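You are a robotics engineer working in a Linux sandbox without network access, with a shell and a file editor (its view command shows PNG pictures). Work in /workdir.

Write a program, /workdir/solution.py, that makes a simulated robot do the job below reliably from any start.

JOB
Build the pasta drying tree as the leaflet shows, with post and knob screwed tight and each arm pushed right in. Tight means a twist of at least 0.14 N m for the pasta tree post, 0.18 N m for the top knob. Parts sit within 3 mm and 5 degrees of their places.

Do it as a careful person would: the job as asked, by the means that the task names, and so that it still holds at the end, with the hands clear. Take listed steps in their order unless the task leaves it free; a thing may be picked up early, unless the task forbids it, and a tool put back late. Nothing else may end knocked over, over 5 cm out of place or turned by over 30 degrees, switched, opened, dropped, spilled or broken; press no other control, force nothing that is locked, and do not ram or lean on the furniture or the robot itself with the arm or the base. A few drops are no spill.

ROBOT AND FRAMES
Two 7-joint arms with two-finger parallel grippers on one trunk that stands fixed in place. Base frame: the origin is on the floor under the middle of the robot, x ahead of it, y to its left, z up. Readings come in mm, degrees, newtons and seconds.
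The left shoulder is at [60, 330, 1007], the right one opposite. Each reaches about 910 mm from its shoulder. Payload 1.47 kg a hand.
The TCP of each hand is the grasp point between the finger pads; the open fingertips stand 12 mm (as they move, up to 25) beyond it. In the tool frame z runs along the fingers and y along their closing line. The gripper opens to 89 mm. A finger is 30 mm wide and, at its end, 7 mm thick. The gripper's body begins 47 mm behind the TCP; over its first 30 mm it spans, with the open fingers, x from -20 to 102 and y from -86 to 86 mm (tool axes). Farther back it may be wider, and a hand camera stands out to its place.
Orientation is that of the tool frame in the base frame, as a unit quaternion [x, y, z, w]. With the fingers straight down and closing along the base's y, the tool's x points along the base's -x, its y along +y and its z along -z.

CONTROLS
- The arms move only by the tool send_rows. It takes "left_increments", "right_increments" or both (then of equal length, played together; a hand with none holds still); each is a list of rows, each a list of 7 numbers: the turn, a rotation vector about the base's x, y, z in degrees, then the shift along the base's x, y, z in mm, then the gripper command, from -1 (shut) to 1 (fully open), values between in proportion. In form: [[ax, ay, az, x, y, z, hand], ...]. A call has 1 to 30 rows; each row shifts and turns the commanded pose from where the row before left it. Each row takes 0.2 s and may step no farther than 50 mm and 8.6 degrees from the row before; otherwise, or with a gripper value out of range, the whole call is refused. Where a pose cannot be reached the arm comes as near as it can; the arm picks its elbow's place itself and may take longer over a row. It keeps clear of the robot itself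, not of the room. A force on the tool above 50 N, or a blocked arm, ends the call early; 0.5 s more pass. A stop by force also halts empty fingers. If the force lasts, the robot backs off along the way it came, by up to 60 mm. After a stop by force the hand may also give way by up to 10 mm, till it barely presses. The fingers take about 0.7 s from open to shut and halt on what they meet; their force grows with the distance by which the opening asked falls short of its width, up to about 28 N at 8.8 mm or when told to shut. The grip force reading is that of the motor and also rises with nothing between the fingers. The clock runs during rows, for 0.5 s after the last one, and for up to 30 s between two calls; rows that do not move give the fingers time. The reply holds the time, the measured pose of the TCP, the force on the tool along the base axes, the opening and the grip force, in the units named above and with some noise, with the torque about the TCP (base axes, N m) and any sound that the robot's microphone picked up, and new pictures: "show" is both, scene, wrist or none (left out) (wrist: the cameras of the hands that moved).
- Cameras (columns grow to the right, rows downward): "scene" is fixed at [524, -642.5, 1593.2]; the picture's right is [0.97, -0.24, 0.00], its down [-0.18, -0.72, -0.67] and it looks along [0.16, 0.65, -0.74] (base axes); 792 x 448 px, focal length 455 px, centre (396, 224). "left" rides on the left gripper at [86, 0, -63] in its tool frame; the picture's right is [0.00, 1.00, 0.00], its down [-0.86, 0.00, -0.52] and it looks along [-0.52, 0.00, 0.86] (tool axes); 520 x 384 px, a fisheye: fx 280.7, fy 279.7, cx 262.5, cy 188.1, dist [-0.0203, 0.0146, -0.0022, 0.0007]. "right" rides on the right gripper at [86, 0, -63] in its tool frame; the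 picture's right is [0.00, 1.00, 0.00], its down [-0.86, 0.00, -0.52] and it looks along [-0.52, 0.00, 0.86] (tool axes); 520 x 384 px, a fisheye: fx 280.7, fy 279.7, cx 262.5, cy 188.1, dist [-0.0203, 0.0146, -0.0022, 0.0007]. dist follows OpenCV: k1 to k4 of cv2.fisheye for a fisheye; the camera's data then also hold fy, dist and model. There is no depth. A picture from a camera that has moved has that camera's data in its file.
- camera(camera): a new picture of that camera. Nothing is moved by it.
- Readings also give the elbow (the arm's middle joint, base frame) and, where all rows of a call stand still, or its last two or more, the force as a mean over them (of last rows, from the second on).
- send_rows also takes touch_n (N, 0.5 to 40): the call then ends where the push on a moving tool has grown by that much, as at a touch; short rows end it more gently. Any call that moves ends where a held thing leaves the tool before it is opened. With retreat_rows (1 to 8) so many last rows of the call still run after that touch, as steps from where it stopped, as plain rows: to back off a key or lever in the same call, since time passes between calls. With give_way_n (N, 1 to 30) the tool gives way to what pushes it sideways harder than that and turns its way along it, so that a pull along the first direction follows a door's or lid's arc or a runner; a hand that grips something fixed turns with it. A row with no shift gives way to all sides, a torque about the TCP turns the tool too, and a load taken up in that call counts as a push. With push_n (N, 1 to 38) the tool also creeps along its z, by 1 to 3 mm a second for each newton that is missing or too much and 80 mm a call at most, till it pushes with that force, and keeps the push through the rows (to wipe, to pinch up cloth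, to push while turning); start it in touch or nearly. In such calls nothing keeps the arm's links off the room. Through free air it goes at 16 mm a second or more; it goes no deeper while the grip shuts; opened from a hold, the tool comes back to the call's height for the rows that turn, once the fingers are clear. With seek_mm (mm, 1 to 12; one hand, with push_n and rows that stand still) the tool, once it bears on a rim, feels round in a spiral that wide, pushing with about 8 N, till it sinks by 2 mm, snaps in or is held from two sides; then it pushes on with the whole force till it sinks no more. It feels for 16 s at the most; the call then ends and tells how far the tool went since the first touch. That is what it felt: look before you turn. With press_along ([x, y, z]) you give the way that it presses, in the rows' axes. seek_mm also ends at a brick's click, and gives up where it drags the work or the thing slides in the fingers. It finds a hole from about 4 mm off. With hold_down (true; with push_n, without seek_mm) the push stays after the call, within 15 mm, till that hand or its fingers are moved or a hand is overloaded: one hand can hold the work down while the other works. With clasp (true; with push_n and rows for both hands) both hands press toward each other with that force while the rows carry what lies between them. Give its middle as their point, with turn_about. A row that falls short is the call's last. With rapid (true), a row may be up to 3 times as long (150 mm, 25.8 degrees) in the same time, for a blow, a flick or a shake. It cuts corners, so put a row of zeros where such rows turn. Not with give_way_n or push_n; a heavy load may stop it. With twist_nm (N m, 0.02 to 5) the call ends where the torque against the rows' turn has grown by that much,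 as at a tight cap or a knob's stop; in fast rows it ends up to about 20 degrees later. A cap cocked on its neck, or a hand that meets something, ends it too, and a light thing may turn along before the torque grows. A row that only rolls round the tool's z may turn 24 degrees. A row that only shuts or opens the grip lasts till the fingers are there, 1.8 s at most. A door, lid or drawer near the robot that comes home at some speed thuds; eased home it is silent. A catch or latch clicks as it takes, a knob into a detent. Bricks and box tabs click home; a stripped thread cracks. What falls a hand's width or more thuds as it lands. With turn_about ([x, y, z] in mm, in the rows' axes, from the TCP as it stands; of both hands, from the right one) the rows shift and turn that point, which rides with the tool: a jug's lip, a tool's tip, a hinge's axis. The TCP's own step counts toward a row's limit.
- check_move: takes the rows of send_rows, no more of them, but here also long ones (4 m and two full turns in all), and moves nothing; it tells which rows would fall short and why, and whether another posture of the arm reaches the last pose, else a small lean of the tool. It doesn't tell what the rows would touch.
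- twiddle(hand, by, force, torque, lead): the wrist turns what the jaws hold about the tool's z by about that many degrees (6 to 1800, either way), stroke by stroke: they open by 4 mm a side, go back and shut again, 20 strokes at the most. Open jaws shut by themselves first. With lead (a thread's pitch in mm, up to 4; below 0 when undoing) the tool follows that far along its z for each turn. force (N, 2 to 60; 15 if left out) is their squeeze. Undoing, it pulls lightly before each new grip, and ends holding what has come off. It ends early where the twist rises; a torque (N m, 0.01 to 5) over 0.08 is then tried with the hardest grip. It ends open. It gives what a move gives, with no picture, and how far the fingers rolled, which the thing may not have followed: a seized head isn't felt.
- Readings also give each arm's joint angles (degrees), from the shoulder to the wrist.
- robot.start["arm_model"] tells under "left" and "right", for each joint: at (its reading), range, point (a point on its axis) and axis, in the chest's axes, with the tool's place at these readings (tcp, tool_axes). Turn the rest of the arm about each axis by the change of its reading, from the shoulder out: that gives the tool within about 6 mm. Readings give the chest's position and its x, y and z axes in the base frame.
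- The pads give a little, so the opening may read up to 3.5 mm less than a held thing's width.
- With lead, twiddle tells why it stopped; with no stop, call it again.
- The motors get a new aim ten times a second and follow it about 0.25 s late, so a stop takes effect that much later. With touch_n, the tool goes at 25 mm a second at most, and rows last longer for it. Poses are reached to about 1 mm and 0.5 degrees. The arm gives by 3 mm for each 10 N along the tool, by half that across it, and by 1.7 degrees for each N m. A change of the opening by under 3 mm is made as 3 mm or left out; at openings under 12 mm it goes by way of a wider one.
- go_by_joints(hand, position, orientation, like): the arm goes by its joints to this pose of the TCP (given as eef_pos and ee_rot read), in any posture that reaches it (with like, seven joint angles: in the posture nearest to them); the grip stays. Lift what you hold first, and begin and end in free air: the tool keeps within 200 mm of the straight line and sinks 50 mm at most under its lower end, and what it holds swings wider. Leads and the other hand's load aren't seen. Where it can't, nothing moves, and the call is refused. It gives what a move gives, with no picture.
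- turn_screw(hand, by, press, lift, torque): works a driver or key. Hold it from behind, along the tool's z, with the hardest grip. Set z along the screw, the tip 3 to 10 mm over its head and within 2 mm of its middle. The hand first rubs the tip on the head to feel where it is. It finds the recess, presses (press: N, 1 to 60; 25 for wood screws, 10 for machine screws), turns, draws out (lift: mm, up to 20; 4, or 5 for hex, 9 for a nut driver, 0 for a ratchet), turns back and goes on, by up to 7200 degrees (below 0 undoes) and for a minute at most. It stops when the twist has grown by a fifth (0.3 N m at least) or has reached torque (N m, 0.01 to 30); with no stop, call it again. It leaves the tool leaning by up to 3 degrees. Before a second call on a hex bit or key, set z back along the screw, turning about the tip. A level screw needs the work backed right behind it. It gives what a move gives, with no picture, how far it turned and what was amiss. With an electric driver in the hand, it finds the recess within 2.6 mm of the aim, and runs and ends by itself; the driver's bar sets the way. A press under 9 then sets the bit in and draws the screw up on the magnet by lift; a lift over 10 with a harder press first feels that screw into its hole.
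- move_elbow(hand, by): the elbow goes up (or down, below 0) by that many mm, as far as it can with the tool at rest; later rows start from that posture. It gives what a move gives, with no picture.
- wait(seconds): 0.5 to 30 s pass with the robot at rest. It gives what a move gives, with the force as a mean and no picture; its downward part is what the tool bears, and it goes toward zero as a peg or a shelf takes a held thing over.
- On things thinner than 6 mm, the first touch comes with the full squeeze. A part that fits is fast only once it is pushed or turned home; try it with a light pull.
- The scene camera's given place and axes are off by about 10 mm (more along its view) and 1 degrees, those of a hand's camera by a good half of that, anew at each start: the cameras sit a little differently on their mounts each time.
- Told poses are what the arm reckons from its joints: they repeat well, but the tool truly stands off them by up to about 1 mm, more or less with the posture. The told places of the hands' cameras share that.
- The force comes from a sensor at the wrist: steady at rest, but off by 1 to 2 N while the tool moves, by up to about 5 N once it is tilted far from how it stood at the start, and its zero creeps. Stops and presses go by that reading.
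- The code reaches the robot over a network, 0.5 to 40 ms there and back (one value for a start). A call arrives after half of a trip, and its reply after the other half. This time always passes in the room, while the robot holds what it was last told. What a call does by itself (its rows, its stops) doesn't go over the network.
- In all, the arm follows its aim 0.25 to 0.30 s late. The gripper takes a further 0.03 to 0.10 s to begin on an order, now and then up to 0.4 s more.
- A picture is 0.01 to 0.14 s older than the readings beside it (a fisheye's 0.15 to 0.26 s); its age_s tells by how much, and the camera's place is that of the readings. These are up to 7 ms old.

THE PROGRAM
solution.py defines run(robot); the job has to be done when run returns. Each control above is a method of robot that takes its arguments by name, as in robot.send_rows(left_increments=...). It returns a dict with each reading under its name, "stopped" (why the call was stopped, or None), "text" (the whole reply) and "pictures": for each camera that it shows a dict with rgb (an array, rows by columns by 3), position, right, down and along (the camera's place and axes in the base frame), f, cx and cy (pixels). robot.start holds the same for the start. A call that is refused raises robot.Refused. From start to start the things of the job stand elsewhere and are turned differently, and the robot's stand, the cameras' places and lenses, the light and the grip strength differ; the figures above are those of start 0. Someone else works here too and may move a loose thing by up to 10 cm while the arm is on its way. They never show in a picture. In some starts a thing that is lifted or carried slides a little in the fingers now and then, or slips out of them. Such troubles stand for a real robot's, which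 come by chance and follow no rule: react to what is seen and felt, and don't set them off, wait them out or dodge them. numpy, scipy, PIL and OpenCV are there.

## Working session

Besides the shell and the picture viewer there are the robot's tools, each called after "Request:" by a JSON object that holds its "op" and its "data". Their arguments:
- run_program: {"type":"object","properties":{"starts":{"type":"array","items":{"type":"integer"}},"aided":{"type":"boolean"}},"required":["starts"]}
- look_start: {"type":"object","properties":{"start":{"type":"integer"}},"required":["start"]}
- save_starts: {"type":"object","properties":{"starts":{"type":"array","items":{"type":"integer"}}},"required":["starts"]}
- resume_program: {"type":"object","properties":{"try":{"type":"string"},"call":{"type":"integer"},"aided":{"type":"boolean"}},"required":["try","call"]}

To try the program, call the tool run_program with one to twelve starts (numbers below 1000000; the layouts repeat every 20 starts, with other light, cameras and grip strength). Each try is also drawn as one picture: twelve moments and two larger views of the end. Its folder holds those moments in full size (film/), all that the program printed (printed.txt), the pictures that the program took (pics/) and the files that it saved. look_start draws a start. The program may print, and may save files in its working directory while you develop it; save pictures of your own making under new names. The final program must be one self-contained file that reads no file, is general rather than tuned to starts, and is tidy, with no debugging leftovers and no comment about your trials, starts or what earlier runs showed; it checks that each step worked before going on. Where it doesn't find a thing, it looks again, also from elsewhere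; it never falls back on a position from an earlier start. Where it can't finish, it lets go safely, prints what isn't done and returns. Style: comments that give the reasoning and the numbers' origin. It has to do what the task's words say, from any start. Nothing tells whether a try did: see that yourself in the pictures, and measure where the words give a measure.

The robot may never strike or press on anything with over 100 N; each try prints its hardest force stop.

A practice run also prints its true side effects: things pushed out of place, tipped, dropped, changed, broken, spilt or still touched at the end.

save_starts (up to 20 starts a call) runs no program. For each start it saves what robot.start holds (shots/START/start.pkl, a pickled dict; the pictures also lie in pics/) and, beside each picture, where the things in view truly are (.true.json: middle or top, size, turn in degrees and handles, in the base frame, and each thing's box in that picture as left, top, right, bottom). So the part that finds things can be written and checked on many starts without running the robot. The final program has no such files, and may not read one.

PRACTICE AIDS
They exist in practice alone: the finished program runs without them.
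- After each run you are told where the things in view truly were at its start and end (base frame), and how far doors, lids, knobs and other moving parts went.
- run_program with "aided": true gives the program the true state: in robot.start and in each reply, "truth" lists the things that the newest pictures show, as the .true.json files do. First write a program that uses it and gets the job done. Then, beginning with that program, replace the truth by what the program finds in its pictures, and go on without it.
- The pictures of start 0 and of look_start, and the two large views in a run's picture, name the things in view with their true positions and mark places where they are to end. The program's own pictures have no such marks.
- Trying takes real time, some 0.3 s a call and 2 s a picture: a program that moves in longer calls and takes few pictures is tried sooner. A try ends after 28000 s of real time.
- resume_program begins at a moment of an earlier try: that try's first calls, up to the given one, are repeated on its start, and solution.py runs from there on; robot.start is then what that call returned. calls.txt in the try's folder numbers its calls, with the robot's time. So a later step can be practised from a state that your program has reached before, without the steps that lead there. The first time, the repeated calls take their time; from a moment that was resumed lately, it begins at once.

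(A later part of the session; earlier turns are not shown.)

```bash
cd /workdir && cat src/e_tree.py && sed -n 1,400p src/f_job.py
```

```text
# ---------------------------------------------------------------- the tree so far

ARM_OF = {HEX: LONG, SQUARE: SHORT}
SEAT = 10.5     # an arm that is right in ends this far from the tree's axis


def surface(things):
    """Points on the (part, pose) pairs, close enough together to check a hand's clearance."""
    points = [np.empty((0, 3))]
    for part, pose in things:
        for solid in part.solids:
            low, high = solid[:, 2].min(), solid[:, 2].max()
            if part.sides:
                base = solid[:part.sides]
                solid = np.vstack(np.linspace(base, np.roll(base, 1, axis=0), 8, endpoint=False))
            else:
                radius = np.linalg.norm(solid[:, :2], axis=1).max()
                solid = ring(radius, 0, int(8 + radius))
            heights = np.linspace(low, high, int((high - low) / 8) + 2)
            points += [pose(solid * [1, 1, 0] + z * UP) for z in heights]
    return np.vstack(points)


class Tree:
    """What has been built, in a frame under the foot's middle that turns with the hubs."""

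    def __init__(self, foot):
        self.frame = foot
        self.stack = {FOOT: standing([0, 0, 0])}
        self.arms = set()       # the filled holes, as (hub, number)

    def point(self, z):
        return at_height(self.frame.p, z)

    def pose_of(self, part):
        return self.frame * self.stack[part]

    def add(self, part, yaw=0.0, above=0.0):
        self.stack[part] = self.frame.inverse() * standing(self.point(TREE_Z[part] + above), yaw)

    def skew(self):
        """The azimuth of the line on which both hubs have holes."""
        if SQUARE not in self.stack:
            return 0.0
        return min(wrap(self.pose_of(SQUARE).yaw + vec(0, 90), 180),
                   key=lambda azimuth: abs(wrap(azimuth - self.pose_of(HEX).yaw, 60)))

    def free_holes(self, hub):
        return [hole for hole in range(hub.sides) if (hub, hole) not in self.arms]

    def hole_azimuth(self, hub, hole):
        """The way in which an arm is pushed into that hole."""
        return self.pose_of(hub).yaw + hole * 360 / hub.sides

    def arm_pose(self, hub, hole, tip=SEAT, roll=0.0):
        """An arm in line with the hole, its tip that far from the axis, rolled about itself."""
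        azimuth = self.hole_azimuth(hub, hole)
        centre = self.pose_of(hub).p - heading(azimuth) * (tip + ARM_OF[hub].length / 2)
        return lying(centre, azimuth) * standing([0, 0, 0], roll)

    def arm_things(self):
        return [(ARM_OF[hub], self.arm_pose(hub, hole)) for hub, hole in self.arms]

    def things(self):
        return [(part, self.pose_of(part)) for part in self.stack] + self.arm_things()

    def shape(self, parts):
        """These parts of the stack as one."""
        places = [(part, self.stack[part]) for part in parts]
        return Part("tree", "dark", 200, [pose(s) for part, pose in places for s in part.solids],
                    [(pose(line), normals @ pose.R.T)
                     for part, pose in places for line, normals in part.marks])

    def besides(self, pose):
        """All of the tree but the part that is there."""
        return [thing for thing in self.things() if norm(thing[1].p - pose.p) > 1]

    def locate(self, view, others=(), spin=False):
        """Brings the frame up to date from a picture; its turn only with `spin`, which needs
        a good view of the upper hub. Tells whether the tree was seen there."""
        hubs = [hub for hub in (SQUARE, HEX) if spin and hub in self.stack]
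        shape, others = self.shape(self.stack), self.arm_things() + list(others)
        frame, score = fit([view], shape, self.frame, SLIDE, 11, others)
        # From close by, a few mm are more pixels than a fit spans.
        for start in [frame.shifted(6 * heading(a)) for a in range(0, 360, 60) if score < 0.7]:
            frame, score = best((frame, score), fit([view], shape, start, SLIDE, 11, others))
        before, self.frame = self.frame, frame
        if hubs:
            frame = frame.swung(frame.p, self.turn_of(view, hubs[0]))
            frame, score = fit([view], shape, frame, SLIDE, 5, others)
        self.frame = frame if score > 0.5 else before
        return score > 0.5

    def turn_of(self, view, hub):
        """By how much the hub is seen to be turned from its pose in the model; 0 if unclear."""
        pose = self.pose_of(hub)
        others = self.besides(pose)
        seen, score = fit([view], hub, pose, SLIDE + SPIN, 7, others)
        for angle in np.arange(10, 360 / hub.sides, 10) if score < 0.7 else ():
            start = pose.swung(pose.p, angle)
            seen, score = best((seen, score), fit([view], hub, start, SLIDE + SPIN, 7, others))
        return wrap(seen.yaw - pose.yaw, 360 / hub.sides) if score > 0.5 else 0.0

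    def height_of(self, view, part):
        """The height at which a part of the stack is seen, or None."""
        others = self.besides(self.pose_of(part))
        pose, score = fit([view], part, self.pose_of(part), RISE, 7, others)
        return pose.p[2] if score > 0.5 and colour_share(view, part, pose, others) > 0.5 else None

    def tip_of(self, view, hub, hole):
        """How far from the axis the tip of the hole's arm is, going by its outer end, or None if
        no arm is seen. The play in the hole lets an arm droop by about 2 degrees."""
        part, seated = ARM_OF[hub], self.arm_pose(hub, hole)
        others, side = self.besides(seated), seated.R[:, 1]
        drooped = seated.nudged(np.r_[-0.03 * part.length / 2 * UP, -2 * side])
        freedom = shifts(5, seated.axis) + shifts(2, side) + turns(1, UP)
        drooped, _ = fit([view], part, drooped, freedom[1:], 7, others)      # the flanks first
        # Pale wood on the table has a weaker end than some edges beyond it. So the searches for
        # it are narrow, and each mm further out has to fit a little better.
        fits = [fit([view], part, drooped.shifted(-out * seated.axis), freedom, 3, others)
                for out in range(0, 16, 3)]
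        pose, score = max(fits, key=lambda f: f[1] - 0.01 * norm(f[0].p - drooped.p))
        if score < 0.55 or colour_share(view, part, pose, others) < 0.5:
            return None
        return SEAT + (seated.p - pose.p) @ seated.axis

# ---------------------------------------------------------------- grasps

HOVER = 55.0        # this far over a grasp, the fingers pass over whatever lies in the trays
CAMERA = vec(86, 0, -63)
STEEP = 58.0        # the most that the hand can lean at a part in a tray


def aimed_at(target, R, distance):
    """The tool pose of that orientation whose camera has the target in its picture's middle."""
    return Pose(target - R @ (distance * vec(-0.52, 0, 0.86) + CAMERA), R)


def way_down(hand, tool):
    """From over the trays to just above a grasp. The hand leans forward only at the end: higher
    up that would put the tool in line with the forearm under an upright upper arm, where the
    joints whirl."""
    steep = lean(facing(tool), 22)
    return [hand.within_reach(Pose(at_height(tool.p, z), steep))
            for z in (1000, tool.p[2] + HOVER + 15)] + [tool.shifted(HOVER * UP)]


Grasp = namedtuple("Grasp", "cost tool opening is_rescue")


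def rescues(hand, part, pose):
    """The tool poses and openings that take a part, however it lies, to put it right."""
    ahead = hand.bearing(pose.p)
    if part in (LONG, SHORT):
        # Fingers down, as deep and as wide as the neighbours allow. Shut, they end 25 past the TCP.
        R = lean(ahead + wrap(azimuth_of(pose.axis) - ahead, 180), 0)
        return [(Pose(at_height(pose.p, max(pose.p[2] - depth, TRAY_Z + 1.5) + 25)
                      + along * R[:, 0] + aside * R[:, 1], R), opening)
                for opening, aside in ((24, 0), (17, 0), (17, 2), (17, -2), (14, 0))
                for depth in (20, 6) for along in (0, 20, -20)]
    if part is POST or not has_fallen(part, pose):
        return []
    # Along its axis with its top towards the robot, if it can be; else only to turn it round.
    off = wrap(azimuth_of(-pose.axis) - ahead, 180 if part is SPACER else 360)
    return [(Pose(at_height(pose.p, TRAY_Z + z) - back * heading(ahead + a), lean(ahead + a, tilt)),
             (part.width if abs(wrap(a - off, 180)) < 1 else part.length) + spare)
            for a in (off, wrap(off, 90)) if abs(a) < 60 for tilt in (STEEP, 30, 12)
            for z, back in ((31, 10), (36, 0), (36, 18)) for spare in (20, 8)]


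def grasps(hand, part, pose, tilt):
    """The tool poses and openings that take a resting part so that it can be fitted, best first.
    The TCP lies over the part's middle so that the fingertips keep 2 mm off the tray."""
    ahead = hand.bearing(pose.p)
    if part is POST:        # fingers down, so that the post stands upright in a level hand
        place = pose(vec(0, 0, -30))
        place[2] = max(place[2] + 8, TRAY_Z + 27)
        return [(Pose(place, lean(azimuth_of(pose.axis), 0)), opening) for opening in (48, 36)]
    if has_fallen(part, pose):
        return []
    if part in (LONG, SHORT):
        azimuth = ahead + wrap(azimuth_of(pose.axis) - ahead, 180)
        return [(Pose(pose.p + 13.5 * UP, lean(azimuth, tilt)), opening) for opening in (24, 17)]
    if part.sides:          # across a pair of faces
        period = 360 / part.sides
        first = ahead + wrap(pose.yaw + 90 - ahead, period)
        azimuths = first + period * vec(0, 1, -1, 2, -2)
    else:
        azimuths = ahead + vec(0, 20, -20, 40, -40, 60, -60, 80, -80)
    rise = {SPACER: 12, KNOB: 15}.get(part, 16)
    return [(Pose(pose.p + rise * UP, lean(azimuth, tilt)), part.width + spare)
            for spare in (24, 12) for azimuth in sorted(azimuths, key=lambda a: abs(a - ahead))]


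def arm_hold(backwards):
    """An arm's pose in the tool frame, with its tip ahead of the fingers or behind them."""
    tool = Pose(13.5 * UP, lean(180, 25) if backwards else lean(0, 35))
    return tool.inverse() * lying([0, 0, 0], 0)


def centred(hold, part):
    """A part's pose in the tool frame once the fingers have drawn it to their middle."""
    R = hold.R
    if part.length > 100:       # along the pads, pointing forward
        axis = unit(hold.axis * [1, 0, 1]) * np.sign(hold.axis[0])
        R = np.column_stack([np.cross([0, -1, 0], axis), [0, -1, 0], axis])
    if part.sides:
        R = R @ turn(UP, wrap(azimuth_of(R[1]), 360 / part.sides))
    return Pose(hold.p * [1, 0, 1], R)


# ---------------------------------------------------------------- the job

# A way to screw: the grip's height and width, the hand's leans to choose from, a stroke's sweep
# and its step in a row (degrees), the turns expected, and the twist to be met so many times.
Way = namedtuple("Way", "z width tilts sweep step turns twist times")
UPRIGHT = (10, 15, 20, 25, 30, 35)
# Each part is run down quickly from above, then tightened slowly to 0.06 N m over the job's
# twist, for the sensor's error. The fingers slip on the post's thin part at about 0.2 N m, so
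# a level hand tightens it by its thick part.
SCREWING = {POST: (Way(1003, 16, UPRIGHT, 120, 8, 4, 0.12, 2), Way(885, 26, (75,), 40, 1, 0, 0.20, 2)),
            KNOB: (Way(1049, 33, UPRIGHT, 120, 8, 6, 0.13, 2), Way(1047, 33, UPRIGHT, 40, 1, 0, 0.25, 2))}
PLAY = {POST: 5, KNOB: 6}       # how far over their final height they rest before they are screwed


class Job:
    def __init__(self, robot):
        readings = dict(robot.start)
        self.left, self.right = (Hand(robot, side, readings) for side in (LEFT, RIGHT))
        self.tree = None
        self.trays = {}
        self.places = {}        # where the first part of each kind was taken from
        self.spot = None        # where the tree is to stand
        self.grasps_tried = []
        self.tried = None       # the part or the hole that an unfinished step was working on

    # ---- getting about

    def park(self, hand):
        """Out of the other hand's way, beside the shoulder."""
        if norm(hand.pose.p - hand.rest.p) > 20:
            with suppress(Shortfall):
                if is_level(hand.pose):
                    hand.move(hand.level_rest)
                else:
                    self.rise(hand)
                    hand.move(hand.rest)
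        hand.take_posture(hand.rest)

    def other(self, hand):
        return self.right if hand is self.left else self.left

    def call(self, hand):
        """Gets the hand ready for a step."""
        self.park(self.other(hand))
        self.park(hand)
        return hand

    def rise(self, hand, z=HIGH):
        """Straight up, or towards the shoulder where the arm's reach asks for it."""
        tool = hand.pose
        if tool.p[2] < z - 10:
            hand.move(hand.within_reach(Pose(at_height(tool.p, z), tool.R)), step=30)

    def calibrate(self, hand):
        for y in (120, 0, 240, -120):
            hand.move(Pose([560, y * hand.sign, 1060], lean(0, 31)))
            view = hand.look()
            hand.tint = table_tint(view)
            view = View(view.picture, view.tool, view.gap, hand.mount, hand.tint)
            for foot in guesses(view, FOOT, resting_poses(FOOT), 1, ()):
                if colour_share(view, FOOT, foot) < 0.6:
                    continue
                views = [view]
                # The foot falls in another part of each picture: azimuth, tilt, distance, aim.
                for azimuth, tilt, distance, aside in ((-35, 50, 300, (0, 70)), (0, 20, 260, (-40, 0)),
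                                                       (35, 45, 300, (0, -70)), (0, 45, 230, (20, 0))):
                    azimuth += hand.bearing(foot.p)
                    target = standing(foot.p, azimuth)(vec(*aside, 28))
                    hand.move(aimed_at(target, lean(azimuth, tilt), distance))
                    views.append(hand.look())
                mount, foot, score = calibrate(views, foot)
                if score > 0.3:     # lower if the foot was moved between the pictures
                    hand.mount = mount
                    views[0].remount(mount)
                    return foot, views[0]
        raise Setback("the foot wasn't found")

    def get_ready(self):
        for hand in (self.left, self.right):
            hand.take_posture(hand.rest)
        _, from_right = self.calibrate(self.call(self.right))
        foot, from_left = self.calibrate(self.call(self.left))
        self.tree = Tree(foot)
        # From the arm's model: about here each hand reaches all round the tree.
        self.spot = free_spot([from_right, from_left], foot.p, vec(640, 40, TABLE_Z), 115)
        # The trays lie to the two sides of the foot.
        self.trays = {hand: foot.p + vec(0, 310 * hand.sign, 0) for hand in (self.left, self.right)}

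    # ---- picking up

    def survey(self, hand, part):
        """Looks over the hand's tray, then round it, till such a part is seen. Returns their
        poses, nearest to the tree first, and all loose parts."""
        kinds = (POST, LONG) if hand is self.left else (HEX, SQUARE, SPACER, KNOB, SHORT)
        for dx, dy in ((0, 0), (-70, -130), (70, 110), (70, -130), (-70, 110)):
            spot = self.trays[hand] + vec(dx - 96, dy * hand.sign, 0)
            self.rise(hand)
            hand.move(Pose(at_height(spot, 1070), lean(0, 22)))
            view = hand.look()
            loose = [(kind, pose) for kind in kinds if self.missing(kind)
                     for pose in find(view, kind, self.missing(kind), self.tree.things())]
            poses = [pose for kind, pose in loose if kind is part]
            if poses:
                return sorted(poses, key=lambda p: norm((p.p - self.tree.frame.p)[:2])), loose
        raise Setback(f"no {part.name} was found")

    def missing(self, part):
        if part in (LONG, SHORT):
            hub = HEX if part is LONG else SQUARE
            return hub.sides - sum(filled is hub for filled, _ in self.tree.arms)
        return int(part not in self.tree.stack)

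    def failures(self, tool):
        return sum(norm(tool.p - other.p) < 5 and norm(turn_between(other.R, tool.R)) < 5
                   for other in self.grasps_tried)

    def choose_grasp(self, hand, part, pose, tilt, neighbours):
        """The cheapest grasp that is in reach and clear of the tree, or None. Each earlier try
        counts against it, and each mm less than 2 from the loose parts: they are light, so as a
        last resort a finger may nudge one. Reaching in from the side twists the wrist, and a
        rescue had better wait till the rack is emptier."""
        loose, tree, options = surface([(part, pose), *neighbours]), surface(self.tree.things()), []
        for is_rescue in (False, True):
            for tool, gap in rescues(hand, part, pose) if is_rescue else grasps(hand, part, pose, tilt):
                path = [tool.shifted(UP * z) for z in (0, 20, HOVER)]
                room = min(clearance(p, gap, loose) for p in path)
                if room > -4 and all(hand.reaches(p) and clearance(p, gap, tree) > 0 for p in path):
                    aside = abs(wrap(facing(tool) - hand.bearing(pose.p)))
                    cost = (self.failures(tool) + max(2 - room, 0) + max(aside - 30, 0) / 10
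                            + 2.5 * is_rescue)
                    options.append(Grasp(cost, tool, gap, is_rescue))
            if any(option.cost < 2.5 for option in options):
                break
        return min(options, key=lambda option: option.cost, default=None)

    def pick(self, hand, part, tilt):
        """Takes such a part out of its tray, with the hand leaning that much."""
        for _ in range(8):
            poses, loose = self.survey(hand, part)
            options = []
            for pose in poses:
                neighbours = [thing for thing in loose if thing[1] is not pose]
                if grasp := self.choose_grasp(hand, part, pose, tilt, neighbours):
                    options.append((grasp, pose, neighbours))
            if not options:
                continue
            grasp, pose, neighbours = min(options, key=lambda option: option[0].cost)
            hand.opening = grasp.opening
            try:
                hand.move(*way_down(hand, grasp.tool))
                grasp = self.take(hand, part, pose, tilt, neighbours) or grasp
            finally:
                self.grasps_tried.append(grasp.tool)
            hand.move(*way_down(hand, hand.pose.shifted(-HOVER * UP))[::-1], step=25)
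            if hand.part and not grasp.is_rescue:
                return
            if hand.part:
                self.put_back(hand)
        raise Setback(f"the {part.name} couldn't be picked up")

    def take(self, hand, part, pose, tilt, neighbours):
        """Someone may move the part meanwhile, so it is looked at again from just above and from
        between the fingers. Ends above it again, with it or without. Returns the grasp tried."""
        pose, score = refit(hand.look(), part, pose)
        grasp = score > 0.55 and self.choose_grasp(hand, part, pose, tilt, neighbours)
        if not grasp:
            return None
        hand.opening = grasp.opening
        hand.move(grasp.tool.shifted(HOVER * UP), exact=True)
        if not hand.feel(-HOVER * UP, 4):
            hand.move(grasp.tool, exact=True)
            seen, score = (pose, 1) if grasp.is_rescue else refit(hand.look(), part, pose)
            if score > 0.45 and norm(seen.p - pose.p) < 3:
                hold = centred(hand.pose.inverse() * seen, part)
                if hand.shut_on(part.width) or grasp.is_rescue and abs(hand.gap - part.length) < 4:
                    self.places.setdefault(part, seen)
                    hand.part, hand.hold = part, hold
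                    hand.origin = self.remedy(hand) if grasp.is_rescue else hand.pose
                else:
                    hand.open(grasp.opening)
        hand.move(grasp.tool.shifted(HOVER * UP), step=12)
        return grasp

    def put_back(self, hand):
        """Sets what the hand holds down where it was taken."""
        origin = hand.origin
        self.park(hand)
        hand.move(*way_down(hand, origin), step=30, exact=True)
        hand.feel(-(HOVER + 3) * UP, 4)
        hand.open(hand.gap + 16)
        hand.move(*way_down(hand, origin)[::-1], step=25)

    def remedy(self, hand):
        """The tool pose that puts a fallen part right. An arm goes into the slot that was emptied
        first. A lying spacer or knob goes to the six-sided hub's old place, where the hand can
        lean backwards: tipped up by 70 degrees, it settles on its end. If the grip doesn't allow
        that, it is laid down there ready for it."""
        part, pose = hand.load[0]
        tool = hand.pose
        if part in (LONG, SHORT):
            slot = self.places[part]
            R = lean(wrap(azimuth_of(slot.axis), 180), 0)
            return Pose(slot.p - R @ hand.hold.p, R)
        spot = self.places[HEX].p
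        ahead, tilt = hand.bearing(spot), np.degrees(np.arccos(-tool.axis[2]))
        off = wrap(azimuth_of(-pose.axis) - facing(tool), 180 if part is SPACER else 360)
        if abs(off) < 15 and tilt > STEEP - 3:
            R = lean(ahead, STEEP - 70)
            return Pose(at_height(spot, TRAY_Z + part.length / 2) - R @ hand.hold.p, R)
        return Pose(at_height(spot, tool.p[2]), lean(ahead - np.clip(off, -60, 60), tilt))

    def check_hold(self, hand, view, error=4.0, others=()):
        """A part may slide in the fingers. A little is allowed for, if it is more than the eye's
        error (mm, and 1.2 degrees with a long part). After more, the part is held too poorly and
        has to go back; the eye is trusted less with each try."""
        seen, tool, doubt = hand.seen_load(view, others), hand.pose, len(self.grasps_tried)
        part, pose = hand.load[0]
        turned = turn_between(pose.R, seen.R) @ tool.R[:, 1] if part.length > 100 else 0
        if norm(seen.p - pose.p) > 5 + doubt or abs(turned) > 4 + doubt:
            hand.origin = hand.origin * hand.hold * seen.inverse() * tool
            raise Setback(f"the {part.name} has slid in the fingers")
        if abs(turned) > 1.2:
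            pose = Pose(pose.p, turn(tool.R[:, 1], turned) @ pose.R)
        hand.hold = tool.inverse() * Pose(seen.p if norm(seen.p - pose.p) > error else pose.p, pose.R)

    def show(self, hand):
        """An arm is so thin that the hand's own camera, which looks along the pads, can't tell
        how it lies between them. So the other hand looks at it from the side, over the tree's
        top, and so flatly that the table, which has its colour, isn't behind it."""
        other = self.other(hand)
        self.rise(hand)
        hand.move(Pose([680, 330 * hand.sign, HIGH + 25], lean(0, 31)))
        other.move(Pose([640, 120 * hand.sign, 1180],
                        turn([1, 0, 0], 50 * hand.sign) @ lean(0, 31)))
        view, tool, tip = other.look(), hand.pose, finger_tip(hand.gap)
        self.park(other)
        # The two arms' errors add up to 3 mm. With the pads as the picture's datum, 1.3 are left.
        knuckles = Part("knuckles", "dark", 0, [box((-18, 18), (-15, 15), (-80, tip - 36))])
        seen, score = fit([view], Part("pads", "dark", 0, pads(hand.gap)), tool,
                          shifts(3, tool.R[:, 0], tool.axis), 5, [(knuckles, tool), *hand.load])
        if score > 0.5:
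            view.eye = view.eye.shifted(tool.p - seen.p)
        body = Part("hand", "dark", 0, [box(*b) for b in hand_boxes(hand.gap)])
        self.check_hold(hand, view, 2.0, [(body, tool)])

    def sight_tree(self, hand, spin=False):
        """Looks at the tree from where the hand is."""
        view = hand.look()
        if not self.tree.locate(view, hand.load, spin):
            raise TreeLost("the tree isn't where it was")
        return view

    def find_tree(self):
        """Looks for the tree afresh from above, in case it has been moved."""
        hand, tree = self.call(self.right), self.tree
        for y in (0, 120, -120):
            hand.move(Pose([560, y, HIGH + 30], lean(0, 31)))
            view, before = hand.look(), tree.frame
            for foot in guesses(view, FOOT, resting_poses(FOOT), 1, ()):
                tree.frame = Pose(foot.p, before.R)
                if tree.locate(view, spin=True):
                    if SQUARE in tree.stack:    # it hides the other hub from above
                        self.inspect(hand, HEX)
                    return
                tree.frame = before
        raise TreeLost("the tree wasn't found again")

    # ---- the stack

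    def over_tree(self, hand, z, azimuth, back=0.0):
        """The tool pose that holds its part upright on the tree's axis, or `back` short of it."""
        tool = standing(self.tree.point(z)) * hand.hold.inverse()
        return tool.swung(self.tree.frame.p, azimuth - facing(tool)).shifted(-back * heading(azimuth))

    def lower(self, hand, z):
        """Lowers the part till it rests, which has to be at about that height. Where it catches
        on an edge, ever wider circles find the way; the foot would slide under a harder search."""
        def left():
            return hand.load[0][1].p[2] - z

        start, catches, level = hand.pose, 0, np.inf
        for _ in range(15):
            if left() < 10 or not hand.feel((7 - left()) * UP, 4):
                hand.feel(-(left() + 7) * UP, 3, step=1.5)
            catches, level = catches + 1 if level - left() < 2 else 1, left()
            if level < 2.5 or catches > 3:
                break
            hand.stir(catches + 0.5, 2)
        # The post's place in the fingers is known to 2.5 mm; on its hole's rim it is 6 too high.
        if not -6 < left() < 4:
            part = hand.part
            hand.shift(3 * UP)
            if hand.feel(start.p - hand.pose.p, 6):     # jammed: the tree mustn't be lifted by it
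                hand.open(part.width + 20)
            raise Setback(f"the {part.name} didn't go on")

    def inspect(self, hand, part, above=0.0):
        """Looks at a part of the stack from the side, then from two other sides if need be.
        Tells whether it is there, standing about that much over its final height."""
        tree = self.tree
        if is_level(hand.pose):
            self.park(hand)
        for aside in (0, 25, -25):
            azimuth = hand.bearing(tree.frame.p) + aside
            self.rise(hand)
            hand.move(aimed_at(tree.point(max(TREE_Z[part], 970)) - 110 * heading(azimuth),
                               lean(azimuth, 40), 200))
            view = self.sight_tree(hand, spin=True)
            for hub in {HEX, SQUARE} & set(tree.stack):
                tree.add(hub, tree.pose_of(hub).yaw + tree.turn_of(view, hub))
            z = tree.height_of(view, part)
            if z and abs(z - TREE_Z[part] - above) < 3:
                return True
        return False
```

```bash
cd /workdir && sed -n 400,800p src/f_job.py
```

```text
    def confirm(self, hand, part, above=0.0, yaw=0.0):
        """Takes the part into the tree's model, provided that it is seen there."""
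        self.tree.add(part, yaw, above)
        seen = False
        try:
            seen = self.inspect(hand, part, above)
        finally:
            if not seen:
                del self.tree.stack[part]
        return seen

    def set_post(self):
        hand = self.call(self.left)
        if self.tried is POST and self.confirm(hand, POST, PLAY[POST]):
            return
        self.pick(hand, POST, 0)
        azimuth = hand.bearing(self.tree.frame.p)
        hand.take_posture(hand.level_rest)
        stand_off = Pose(self.over_tree(hand, 960, azimuth, back=70).p, lean(azimuth, 70))
        hand.move(stand_off, step=25)
        self.check_hold(hand, self.sight_tree(hand))
        self.tried = POST
        hand.move(self.over_tree(hand, 945, azimuth), self.over_tree(hand, 927, azimuth),
                  step=20, exact=True)
        self.lower(hand, TREE_Z[POST] + PLAY[POST])
        hand.open(60)
        hand.move(stand_off, step=20)
        if not self.confirm(hand, POST, PLAY[POST]):
            raise Setback("the post isn't seen on the foot")

    def place_tree(self):
        """Stands the tree on its spot, with a hole of each hub pointing straight away from the
        robot: then none lies right behind the post for either shoulder."""
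        tree = self.tree
        # It is lifted by its top: the knob, or the post's thin part.
        part, z, width = (KNOB, 1047, KNOB.width) if KNOB in tree.stack else (POST, 1000, 16)
        for _ in range(4):
            skew = tree.skew()
            if norm(self.spot - tree.frame.p) < 12 and abs(skew) < 6:
                return
            hand = self.call(self.left if tree.frame.p[1] > 0 else self.right)
            azimuth = hand.bearing(tree.frame.p) + skew / 2
            self.grip_stack(hand, z, azimuth, width)
            try:
                hand.shift(15 * UP, step=4)
                tree.frame = standing(self.spot, tree.frame.yaw - skew)
                hand.move(Pose(tree.point(z + 15), lean(azimuth - skew, 35)),
                          step=8, turn_step=2, exact=True)
                hand.feel(-18 * UP, 9, step=2)      # till the table bears its 9 N
            except Setback as trouble:
                raise TreeLost(trouble)
            hand.open(width + 28)
            if not self.inspect(hand, part):
                break
        raise Setback("the tree isn't seen at its new place")

    def grip_stack(self, hand, z, azimuth, width):
        """Takes hold of the stack at that height, from above."""
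        def at(height, back=0.0):
            return Pose(self.tree.point(height) - back * heading(azimuth), lean(azimuth, 35))

        hand.opening = width + 28
        hand.move(at(HIGH + 10, 60), at(z + 45, 60))
        self.sight_tree(hand)
        hand.move(at(z + 45), at(z), step=20, exact=True)
        if not hand.shut_on(width):
            raise Setback("the fingers missed the tree")

    def thread(self, part):
        """Puts a hub, the spacer or the knob on the post."""
        hand, tree = self.call(self.right), self.tree
        above = PLAY.get(part, 0)
        yaw = tree.pose_of(HEX).yaw if part is SQUARE else 0
        if self.tried is part and self.confirm(hand, part, above, yaw):
            return
        # The six-sided hub goes far down the post, which must pass the palm.
        self.pick(hand, part, {HEX: 56, SPACER: 40}.get(part, 35))
        z = TREE_Z[POST] + 130 - part.low + 10      # the post's stud ends 130 over its middle
        azimuth = hand.bearing(tree.frame.p)
        if part.sides:
            azimuth += wrap(yaw - (self.over_tree(hand, z, azimuth) * hand.hold).yaw, 360 / part.sides)
        stand_off = Pose(self.over_tree(hand, z + 10, azimuth, back=70).p, lean(azimuth, 35))
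        self.rise(hand, stand_off.p[2] + 10)
        hand.move(stand_off, step=30)
        self.check_hold(hand, self.sight_tree(hand))
        self.tried = part
        hand.move(self.over_tree(hand, z, azimuth), step=20, exact=True)
        self.lower(hand, TREE_Z[part] + above)
        hand.open(part.width + 20)
        if not self.confirm(hand, part, above, yaw):
            raise Setback(f"the {part.name} isn't seen on the post")

    def align_hubs(self):
        """The square hub turns freely till the knob is tight. Two of its faces have to be parallel
        to two of the other hub's."""
        tree = self.tree
        for _ in range(3):
            yaw = tree.pose_of(SQUARE).yaw
            skew = wrap(yaw - tree.pose_of(HEX).yaw, 30)
            if abs(skew) < 2.5:
                return
            hand = self.call(self.right)
            ahead = hand.bearing(tree.frame.p)
            self.grip_stack(hand, TREE_Z[SQUARE] + 19, ahead + wrap(yaw - ahead, 90), SQUARE.width)
            hand.swing(tree.frame.p, -skew, step=1.0)
            hand.open(SQUARE.width + 20)
            tree.add(SQUARE, yaw - skew)
            self.inspect(hand, SQUARE)
        raise Setback("the hubs aren't in line")

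    def stroke(self, hand, way, sweep):
        """Grips, turns clockwise and lets go. Tells whether it met the twist. Pressing down by
        3 mm, about 4 N, keeps the foot flat and in its place."""
        zero, start = hand.twist, facing(hand.pose)
        if not hand.shut_on(way.width):
            raise Setback("the fingers missed what they were to turn")
        hand.send([vec(0, 0, 0, 0, 0, -3)])
        # The sensor's zero shifts as the hand turns, by up to 0.02 N m a degree if it is level.
        # So each piece starts afresh, and a stop only counts if it comes early in the stroke and
        # the free hand then reads as before.
        pieces = int(np.ceil(sweep / 40))
        met = any(hand.swing(self.tree.frame.p, -sweep / pieces, way.step, twist_nm=way.twist)
                  for _ in range(pieces))
        hand.send([vec(0, 0, 0, 0, 0, 3)])
        hand.open(way.width + 14)
        return met and wrap(start - facing(hand.pose)) < 30 and hand.twist - zero < 0.05

    def turn_till_stiff(self, part, way):
        """Turns the post or the knob, stroke by stroke. Returns the hand, and whether the twist
        was met as often in a row as the way asks."""
        tree = self.tree

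        def at(azimuth, above=0.0):
            return Pose(tree.point(way.z + above), lean(azimuth, tilt))

        # The more upright the hand, the more of a stroke is left to its last joint, and the better
        # it keeps to the axis.
        options = []
        for tilt in way.tilts:
            for hand in (self.left, self.right):
                azimuths = hand.bearing(tree.frame.p) + np.arange(-way.sweep / 2, way.sweep / 2 + 1, 4)
                options.append(([a for a in azimuths if hand.reaches(at(a, 25))], hand, tilt))
        span, hand, tilt = max(options, key=lambda option: len(option[0]))
        if len(span) < 6:
            raise Setback(f"the {part.name} can't be reached")
        sweep, middle = np.ptp(span), np.mean(span)
        stand_off = at(middle, 45).shifted(-70 * heading(middle))
        self.call(hand)
        hand.opening = way.width + 24
        if is_level(stand_off):
            hand.take_posture(hand.level_rest)
        hand.move(stand_off)
        self.sight_tree(hand)
        hand.move(at(middle, 45), at(middle), step=20)
        met = 0
        for count in range(int(360 * (way.turns + 2) / sweep)):
            hand.move(at(span[-1]), exact=True)
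            met = met + 1 if self.stroke(hand, way, sweep) else 0
            tree.add(part, above=PLAY[part] * (1 - count * sweep / 360 / way.turns) if not met and count * sweep < 360 * way.turns else 0)
            if met == way.times:
                break
            if count % 3 == 0:
                hand.move(at(middle))
                hand.raise_elbow()
                self.sight_tree(hand, spin=True)
        hand.move(at(middle), at(middle, 45), stand_off, step=20)
        return hand, met == way.times

    def screw(self, part):
        quick, slow = SCREWING[part]
        self.turn_till_stiff(part, quick)
        self.tree.add(part)
        hand, tight = self.turn_till_stiff(part, slow)
        if not (tight and self.inspect(hand, part)):
            raise Setback(f"the {part.name} isn't tight and right down")

    # ---- the arms
    # They are a sliding fit and creep out at each jolt, so the tree stays put from here on.

    def aside(self, hand, hub, hole):
        """Where the hole lies as seen from the shoulder: 0 is right behind the post."""
        return wrap(self.tree.hole_azimuth(hub, hole) + 180 - hand.bearing(self.tree.frame.p))

    def plan_arm(self, hand, hub, hole):
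        """A near hole is reached from above, with the arm's tip ahead of the fingers. For the
        others the hand rolls about the arm to pass beside the tree, and for the far ones the tip
        is the end behind the fingers. Returns whether the arm is held so, and the roll."""
        aside = self.aside(hand, hub, hole)
        points = surface(self.tree.besides(self.tree.arm_pose(hub, hole)))
        # From the arm's model: these rolls keep the elbow bent and the joints off their stops.
        for roll in np.interp(abs(aside), (35, 57, 85, 125, 140), (72, 48, 24, 18, 0)) + vec(0, 8, -8, 16):
            plan = abs(aside) < 75, np.sign(aside) * roll
            if (hand.reaches(self.beside(hub, hole, plan, 50, 0))
                    and clearance(self.beside(hub, hole, plan, SEAT, 0), 30, points) > 8):
                return plan
        raise Setback(f"a hole of the {hub.name} can't be reached")

    def beside(self, hub, hole, plan, tip, away):
        """The tool pose for an arm with its tip there, drawn that far away from the arm's line."""
        backwards, roll = plan
        pose = self.tree.arm_pose(hub, hole, tip, roll)
        return pose.shifted(-away * pose.R[:, 0]) * arm_hold(backwards).inverse()

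    def come_down(self, hand, goal):
        """Goes over the tree's top to a place beside it."""
        self.rise(hand)
        above = Pose(at_height(goal.p, max(goal.p[2], HIGH + 30)), goal.R)
        hand.move(hand.within_reach(above), goal, step=30)

    def tip(self, hand, hub, hole):
        """How far the tip of the held arm is from the tree's axis."""
        way = heading(self.tree.hole_azimuth(hub, hole))
        return (self.tree.pose_of(hub).p - hand.load[0][1].p) @ way - hand.part.length / 2

    def push(self, hand, hub, hole):
        """Pushes the held arm on till it goes no further. Unless it is rolled, it catches in the
        hole's mouth. Tells whether it is well inside the hub. The tree tips at 3.8 N, so what is
        left of one push is taken off the next."""
        way, tip = heading(self.tree.hole_azimuth(hub, hole)), self.tip(hand, hub, hole)
        free, bearing = hand.force, 0.0
        for count in range(6):
            touched = hand.worm(way, tip - SEAT + 10, min(3, 3.5 - bearing), (-1) ** count)
            before, tip, bearing = tip, self.tip(hand, hub, hole), (free - hand.force) @ way
            if before - tip < 1 or bearing > 2 or tip < SEAT - 8:
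                break
        return (touched or bearing > 2) and tip < hub.width / 2 - 8

    def enter(self, hand, hub, hole, roll):
        """Feels the held arm into the hole. It slides in from within about 1.5 mm, and from a little
        more above if it can dip between the pads. The tries lie on rings round that aim."""
        tree, clear = self.tree, hub.width / 2 + 4
        way = heading(tree.hole_azimuth(hub, hole))
        side = np.cross(UP, way)
        aim = tree.arm_pose(hub, hole, clear, roll).shifted((1.6 * np.cos(np.radians(roll)) - 1) * UP)
        for above, aside, _ in [(0, 0, 0), *ring(1.8, 0, 5), *ring(3.6, 0, 9)]:
            hand.move(aim.shifted(aside * side + above * UP) * hand.hold.inverse(), step=10, exact=True)
            free = hand.force
            inside, tip = self.push(hand, hub, hole), self.tip(hand, hub, hole)
            passed_by = tip < SEAT - 8
            if inside and not passed_by:
                return
            hand.shift(-way * (clear - tip), step=4)
            if passed_by or (hand.force - free) @ way > 2:
                break
        hand.shift(-way * 12, step=4)
        if (hand.force - free) @ way > 2.5:     # it is fast in the hole, and the tree leans along
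            hand.open(26)
            raise TreeLost(f"a {ARM_OF[hub].name} stuck in its hole")
        raise Setback(f"a {hand.part.name} didn't go in")

    def push_home(self, hand, hub, hole, plan, tip):
        """An arm that went in askew binds short of the hole's floor. A fresh grip frees it for
        the last push. The hand then leaves along its fingers. Tells whether it felt the floor."""
        part = ARM_OF[hub]
        hand.open(26)
        hand.move(self.beside(hub, hole, plan, tip, 0).shifted(-UP), step=10, exact=True)
        home = hand.shut_on(part.width)
        if home:
            hand.part, hand.hold = part, arm_hold(plan[0])
            home = self.push(hand, hub, hole)
        hand.open(30)
        hand.move(self.beside(hub, hole, plan, SEAT + 1, 40), step=15)
        hand.move(self.beside(hub, hole, plan, 40, 110), step=30)
        return home

    def look_down(self, hand, hub, hole, aside=50):
        """Looks straight down on an arm's place, so that its droop doesn't count. The camera is
        that far off its line, to the shoulder's side, lest it merge with an arm beneath."""
        tree = self.tree
        azimuth, way = hand.bearing(tree.frame.p), heading(tree.hole_azimuth(hub, hole))
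        side = np.cross(way, UP) * np.copysign(1, self.aside(hand, hub, hole))
        self.rise(hand, HIGH + 30)
        upright = Pose(at_height(hand.pose.p, HIGH + 30), lean(azimuth, 31))
        lookout = aimed_at(tree.point(1000) - 80 * way + aside * side, upright.R, 190)
        hand.opening = WIDE
        hand.move(hand.within_reach(upright), hand.within_reach(lookout))
        return self.sight_tree(hand, spin=True)

    def sight_arm(self, hand, hub, hole):
        """How far the tip of the hole's arm is from the axis, or None if no arm is seen."""
        for aside in (50, -50):
            tip = self.tree.tip_of(self.look_down(hand, hub, hole, aside), hub, hole)
            if tip is not None:
                return tip
        return None

    def insert(self, hand, hub, hole, plan):
        """Fetches an arm and puts it into the hole. Ends holding it."""
        tree, part = self.tree, ARM_OF[hub]
        backwards, roll = plan
        self.pick(hand, part, 25 if backwards else 35)
        self.show(hand)
        if backwards:
            hand.hold = hand.hold * Pose([0, 0, 0], turn([1, 0, 0], 180))
        # From here the camera sees the hub past the fingers.
        tip = -part.length / 2 - 25 if backwards else 40
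        self.come_down(hand, self.beside(hub, hole, plan, tip, 130))
        # This slanting view is good to 2 mm only, the one from above to 1.
        before = tree.frame
        self.sight_tree(hand)
        if norm(tree.frame.p - before.p) < 4:
            tree.frame = before
        self.tried = hole
        hand.move(self.beside(hub, hole, plan, 50, 35), self.beside(hub, hole, plan, 42, 0), step=25)
        self.enter(hand, hub, hole, roll)
        hand.origin = None
        tree.arms.add((hub, hole))

    def add_arm(self, hand, hub):
        """The farthest free hole comes first, so that no arm is in the hand's way."""
        tree, part = self.tree, ARM_OF[hub]
        self.call(hand)
        hole, tip = self.tried, None
        if hole is None:
            hole = min(tree.free_holes(hub), key=lambda h: abs(self.aside(hand, hub, h)))
            if self.missing(part) == hub.sides:     # so that this hand's own camera places the tree
                self.look_down(hand, hub, hole)
        else:
            tip = self.sight_arm(hand, hub, hole)
        plan = self.plan_arm(hand, hub, hole)
        if tip is not None:
            tree.arms.add((hub, hole))
        if (hub, hole) not in tree.arms:
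            self.insert(hand, hub, hole, plan)
            tip = self.tip(hand, hub, hole)
        # The eye is good to about 2 mm. If it still doubts, three pushes to the floor outweigh it.
        for count in range(3):
            if not hand.part:
                hand.opening = 26
                self.come_down(hand, self.beside(hub, hole, plan, 40, 110))
                hand.move(self.beside(hub, hole, plan, tip or SEAT, 40), step=25)
            felt = self.push_home(hand, hub, hole, plan, tip or SEAT)
            tip = self.sight_arm(hand, hub, hole)
            if tip is None and not felt:
                tree.arms.discard((hub, hole))
                break
            if tip is not None and tip < SEAT + 2 or felt and count == 2:
                return
        raise Setback(f"a {part.name} isn't right in")

    # ---- the whole

    def back_off(self):
        """Leaves both hands empty and parked: loose parts go back, the tree is let go."""
        for hand in (self.left, self.right):
            for _ in range(3):
                with suppress(Setback):
                    if hand.part and hand.origin:
                        self.put_back(hand)
                    if not hand.opening:
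                        hand.open(min(hand.gap + 20, WIDE))
                    if self.tree and clearance(hand.pose, hand.gap, surface(self.tree.things())) < 15:
                        hand.shift(-60 * hand.pose.axis)
                    self.park(hand)
                    break

    def attempt(self, step, *details):
        self.tried, self.grasps_tried, lost = None, [], False
        for tries_left in range(6)[::-1]:
            try:
                if lost:
                    self.find_tree()
                return step(*details)
            except Setback as trouble:
                lost = isinstance(trouble, TreeLost)
                self.back_off()
                if not tries_left:
                    raise

    def steps(self):
        """The leaflet's steps."""
        yield "finding the foot", self.get_ready
        yield "the post on the foot", self.set_post
        yield "the post tight", self.screw, POST
        yield "the tree in reach", self.place_tree
        for part in (HEX, SPACER, SQUARE, KNOB):
            yield f"the {part.name} on the post", self.thread, part
        yield "the hubs in line", self.align_hubs
        yield "the knob tight", self.screw, KNOB
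        yield "the tree turned for the arms", self.place_tree
        for hand, hub in ((self.left, HEX), (self.right, SQUARE)):
            for number in range(hub.sides):
                yield f"{ARM_OF[hub].name} {number + 1}", self.add_arm, hand, hub


def run(robot):
    job = Job(robot)
    steps = list(job.steps())
    try:
        while steps:
            job.attempt(*steps[0][1:])
            steps.pop(0)
    except Setback as trouble:
        print(f"Gave up: {trouble}. Not done:", ", ".join(step[0] for step in steps))
    job.back_off()
```

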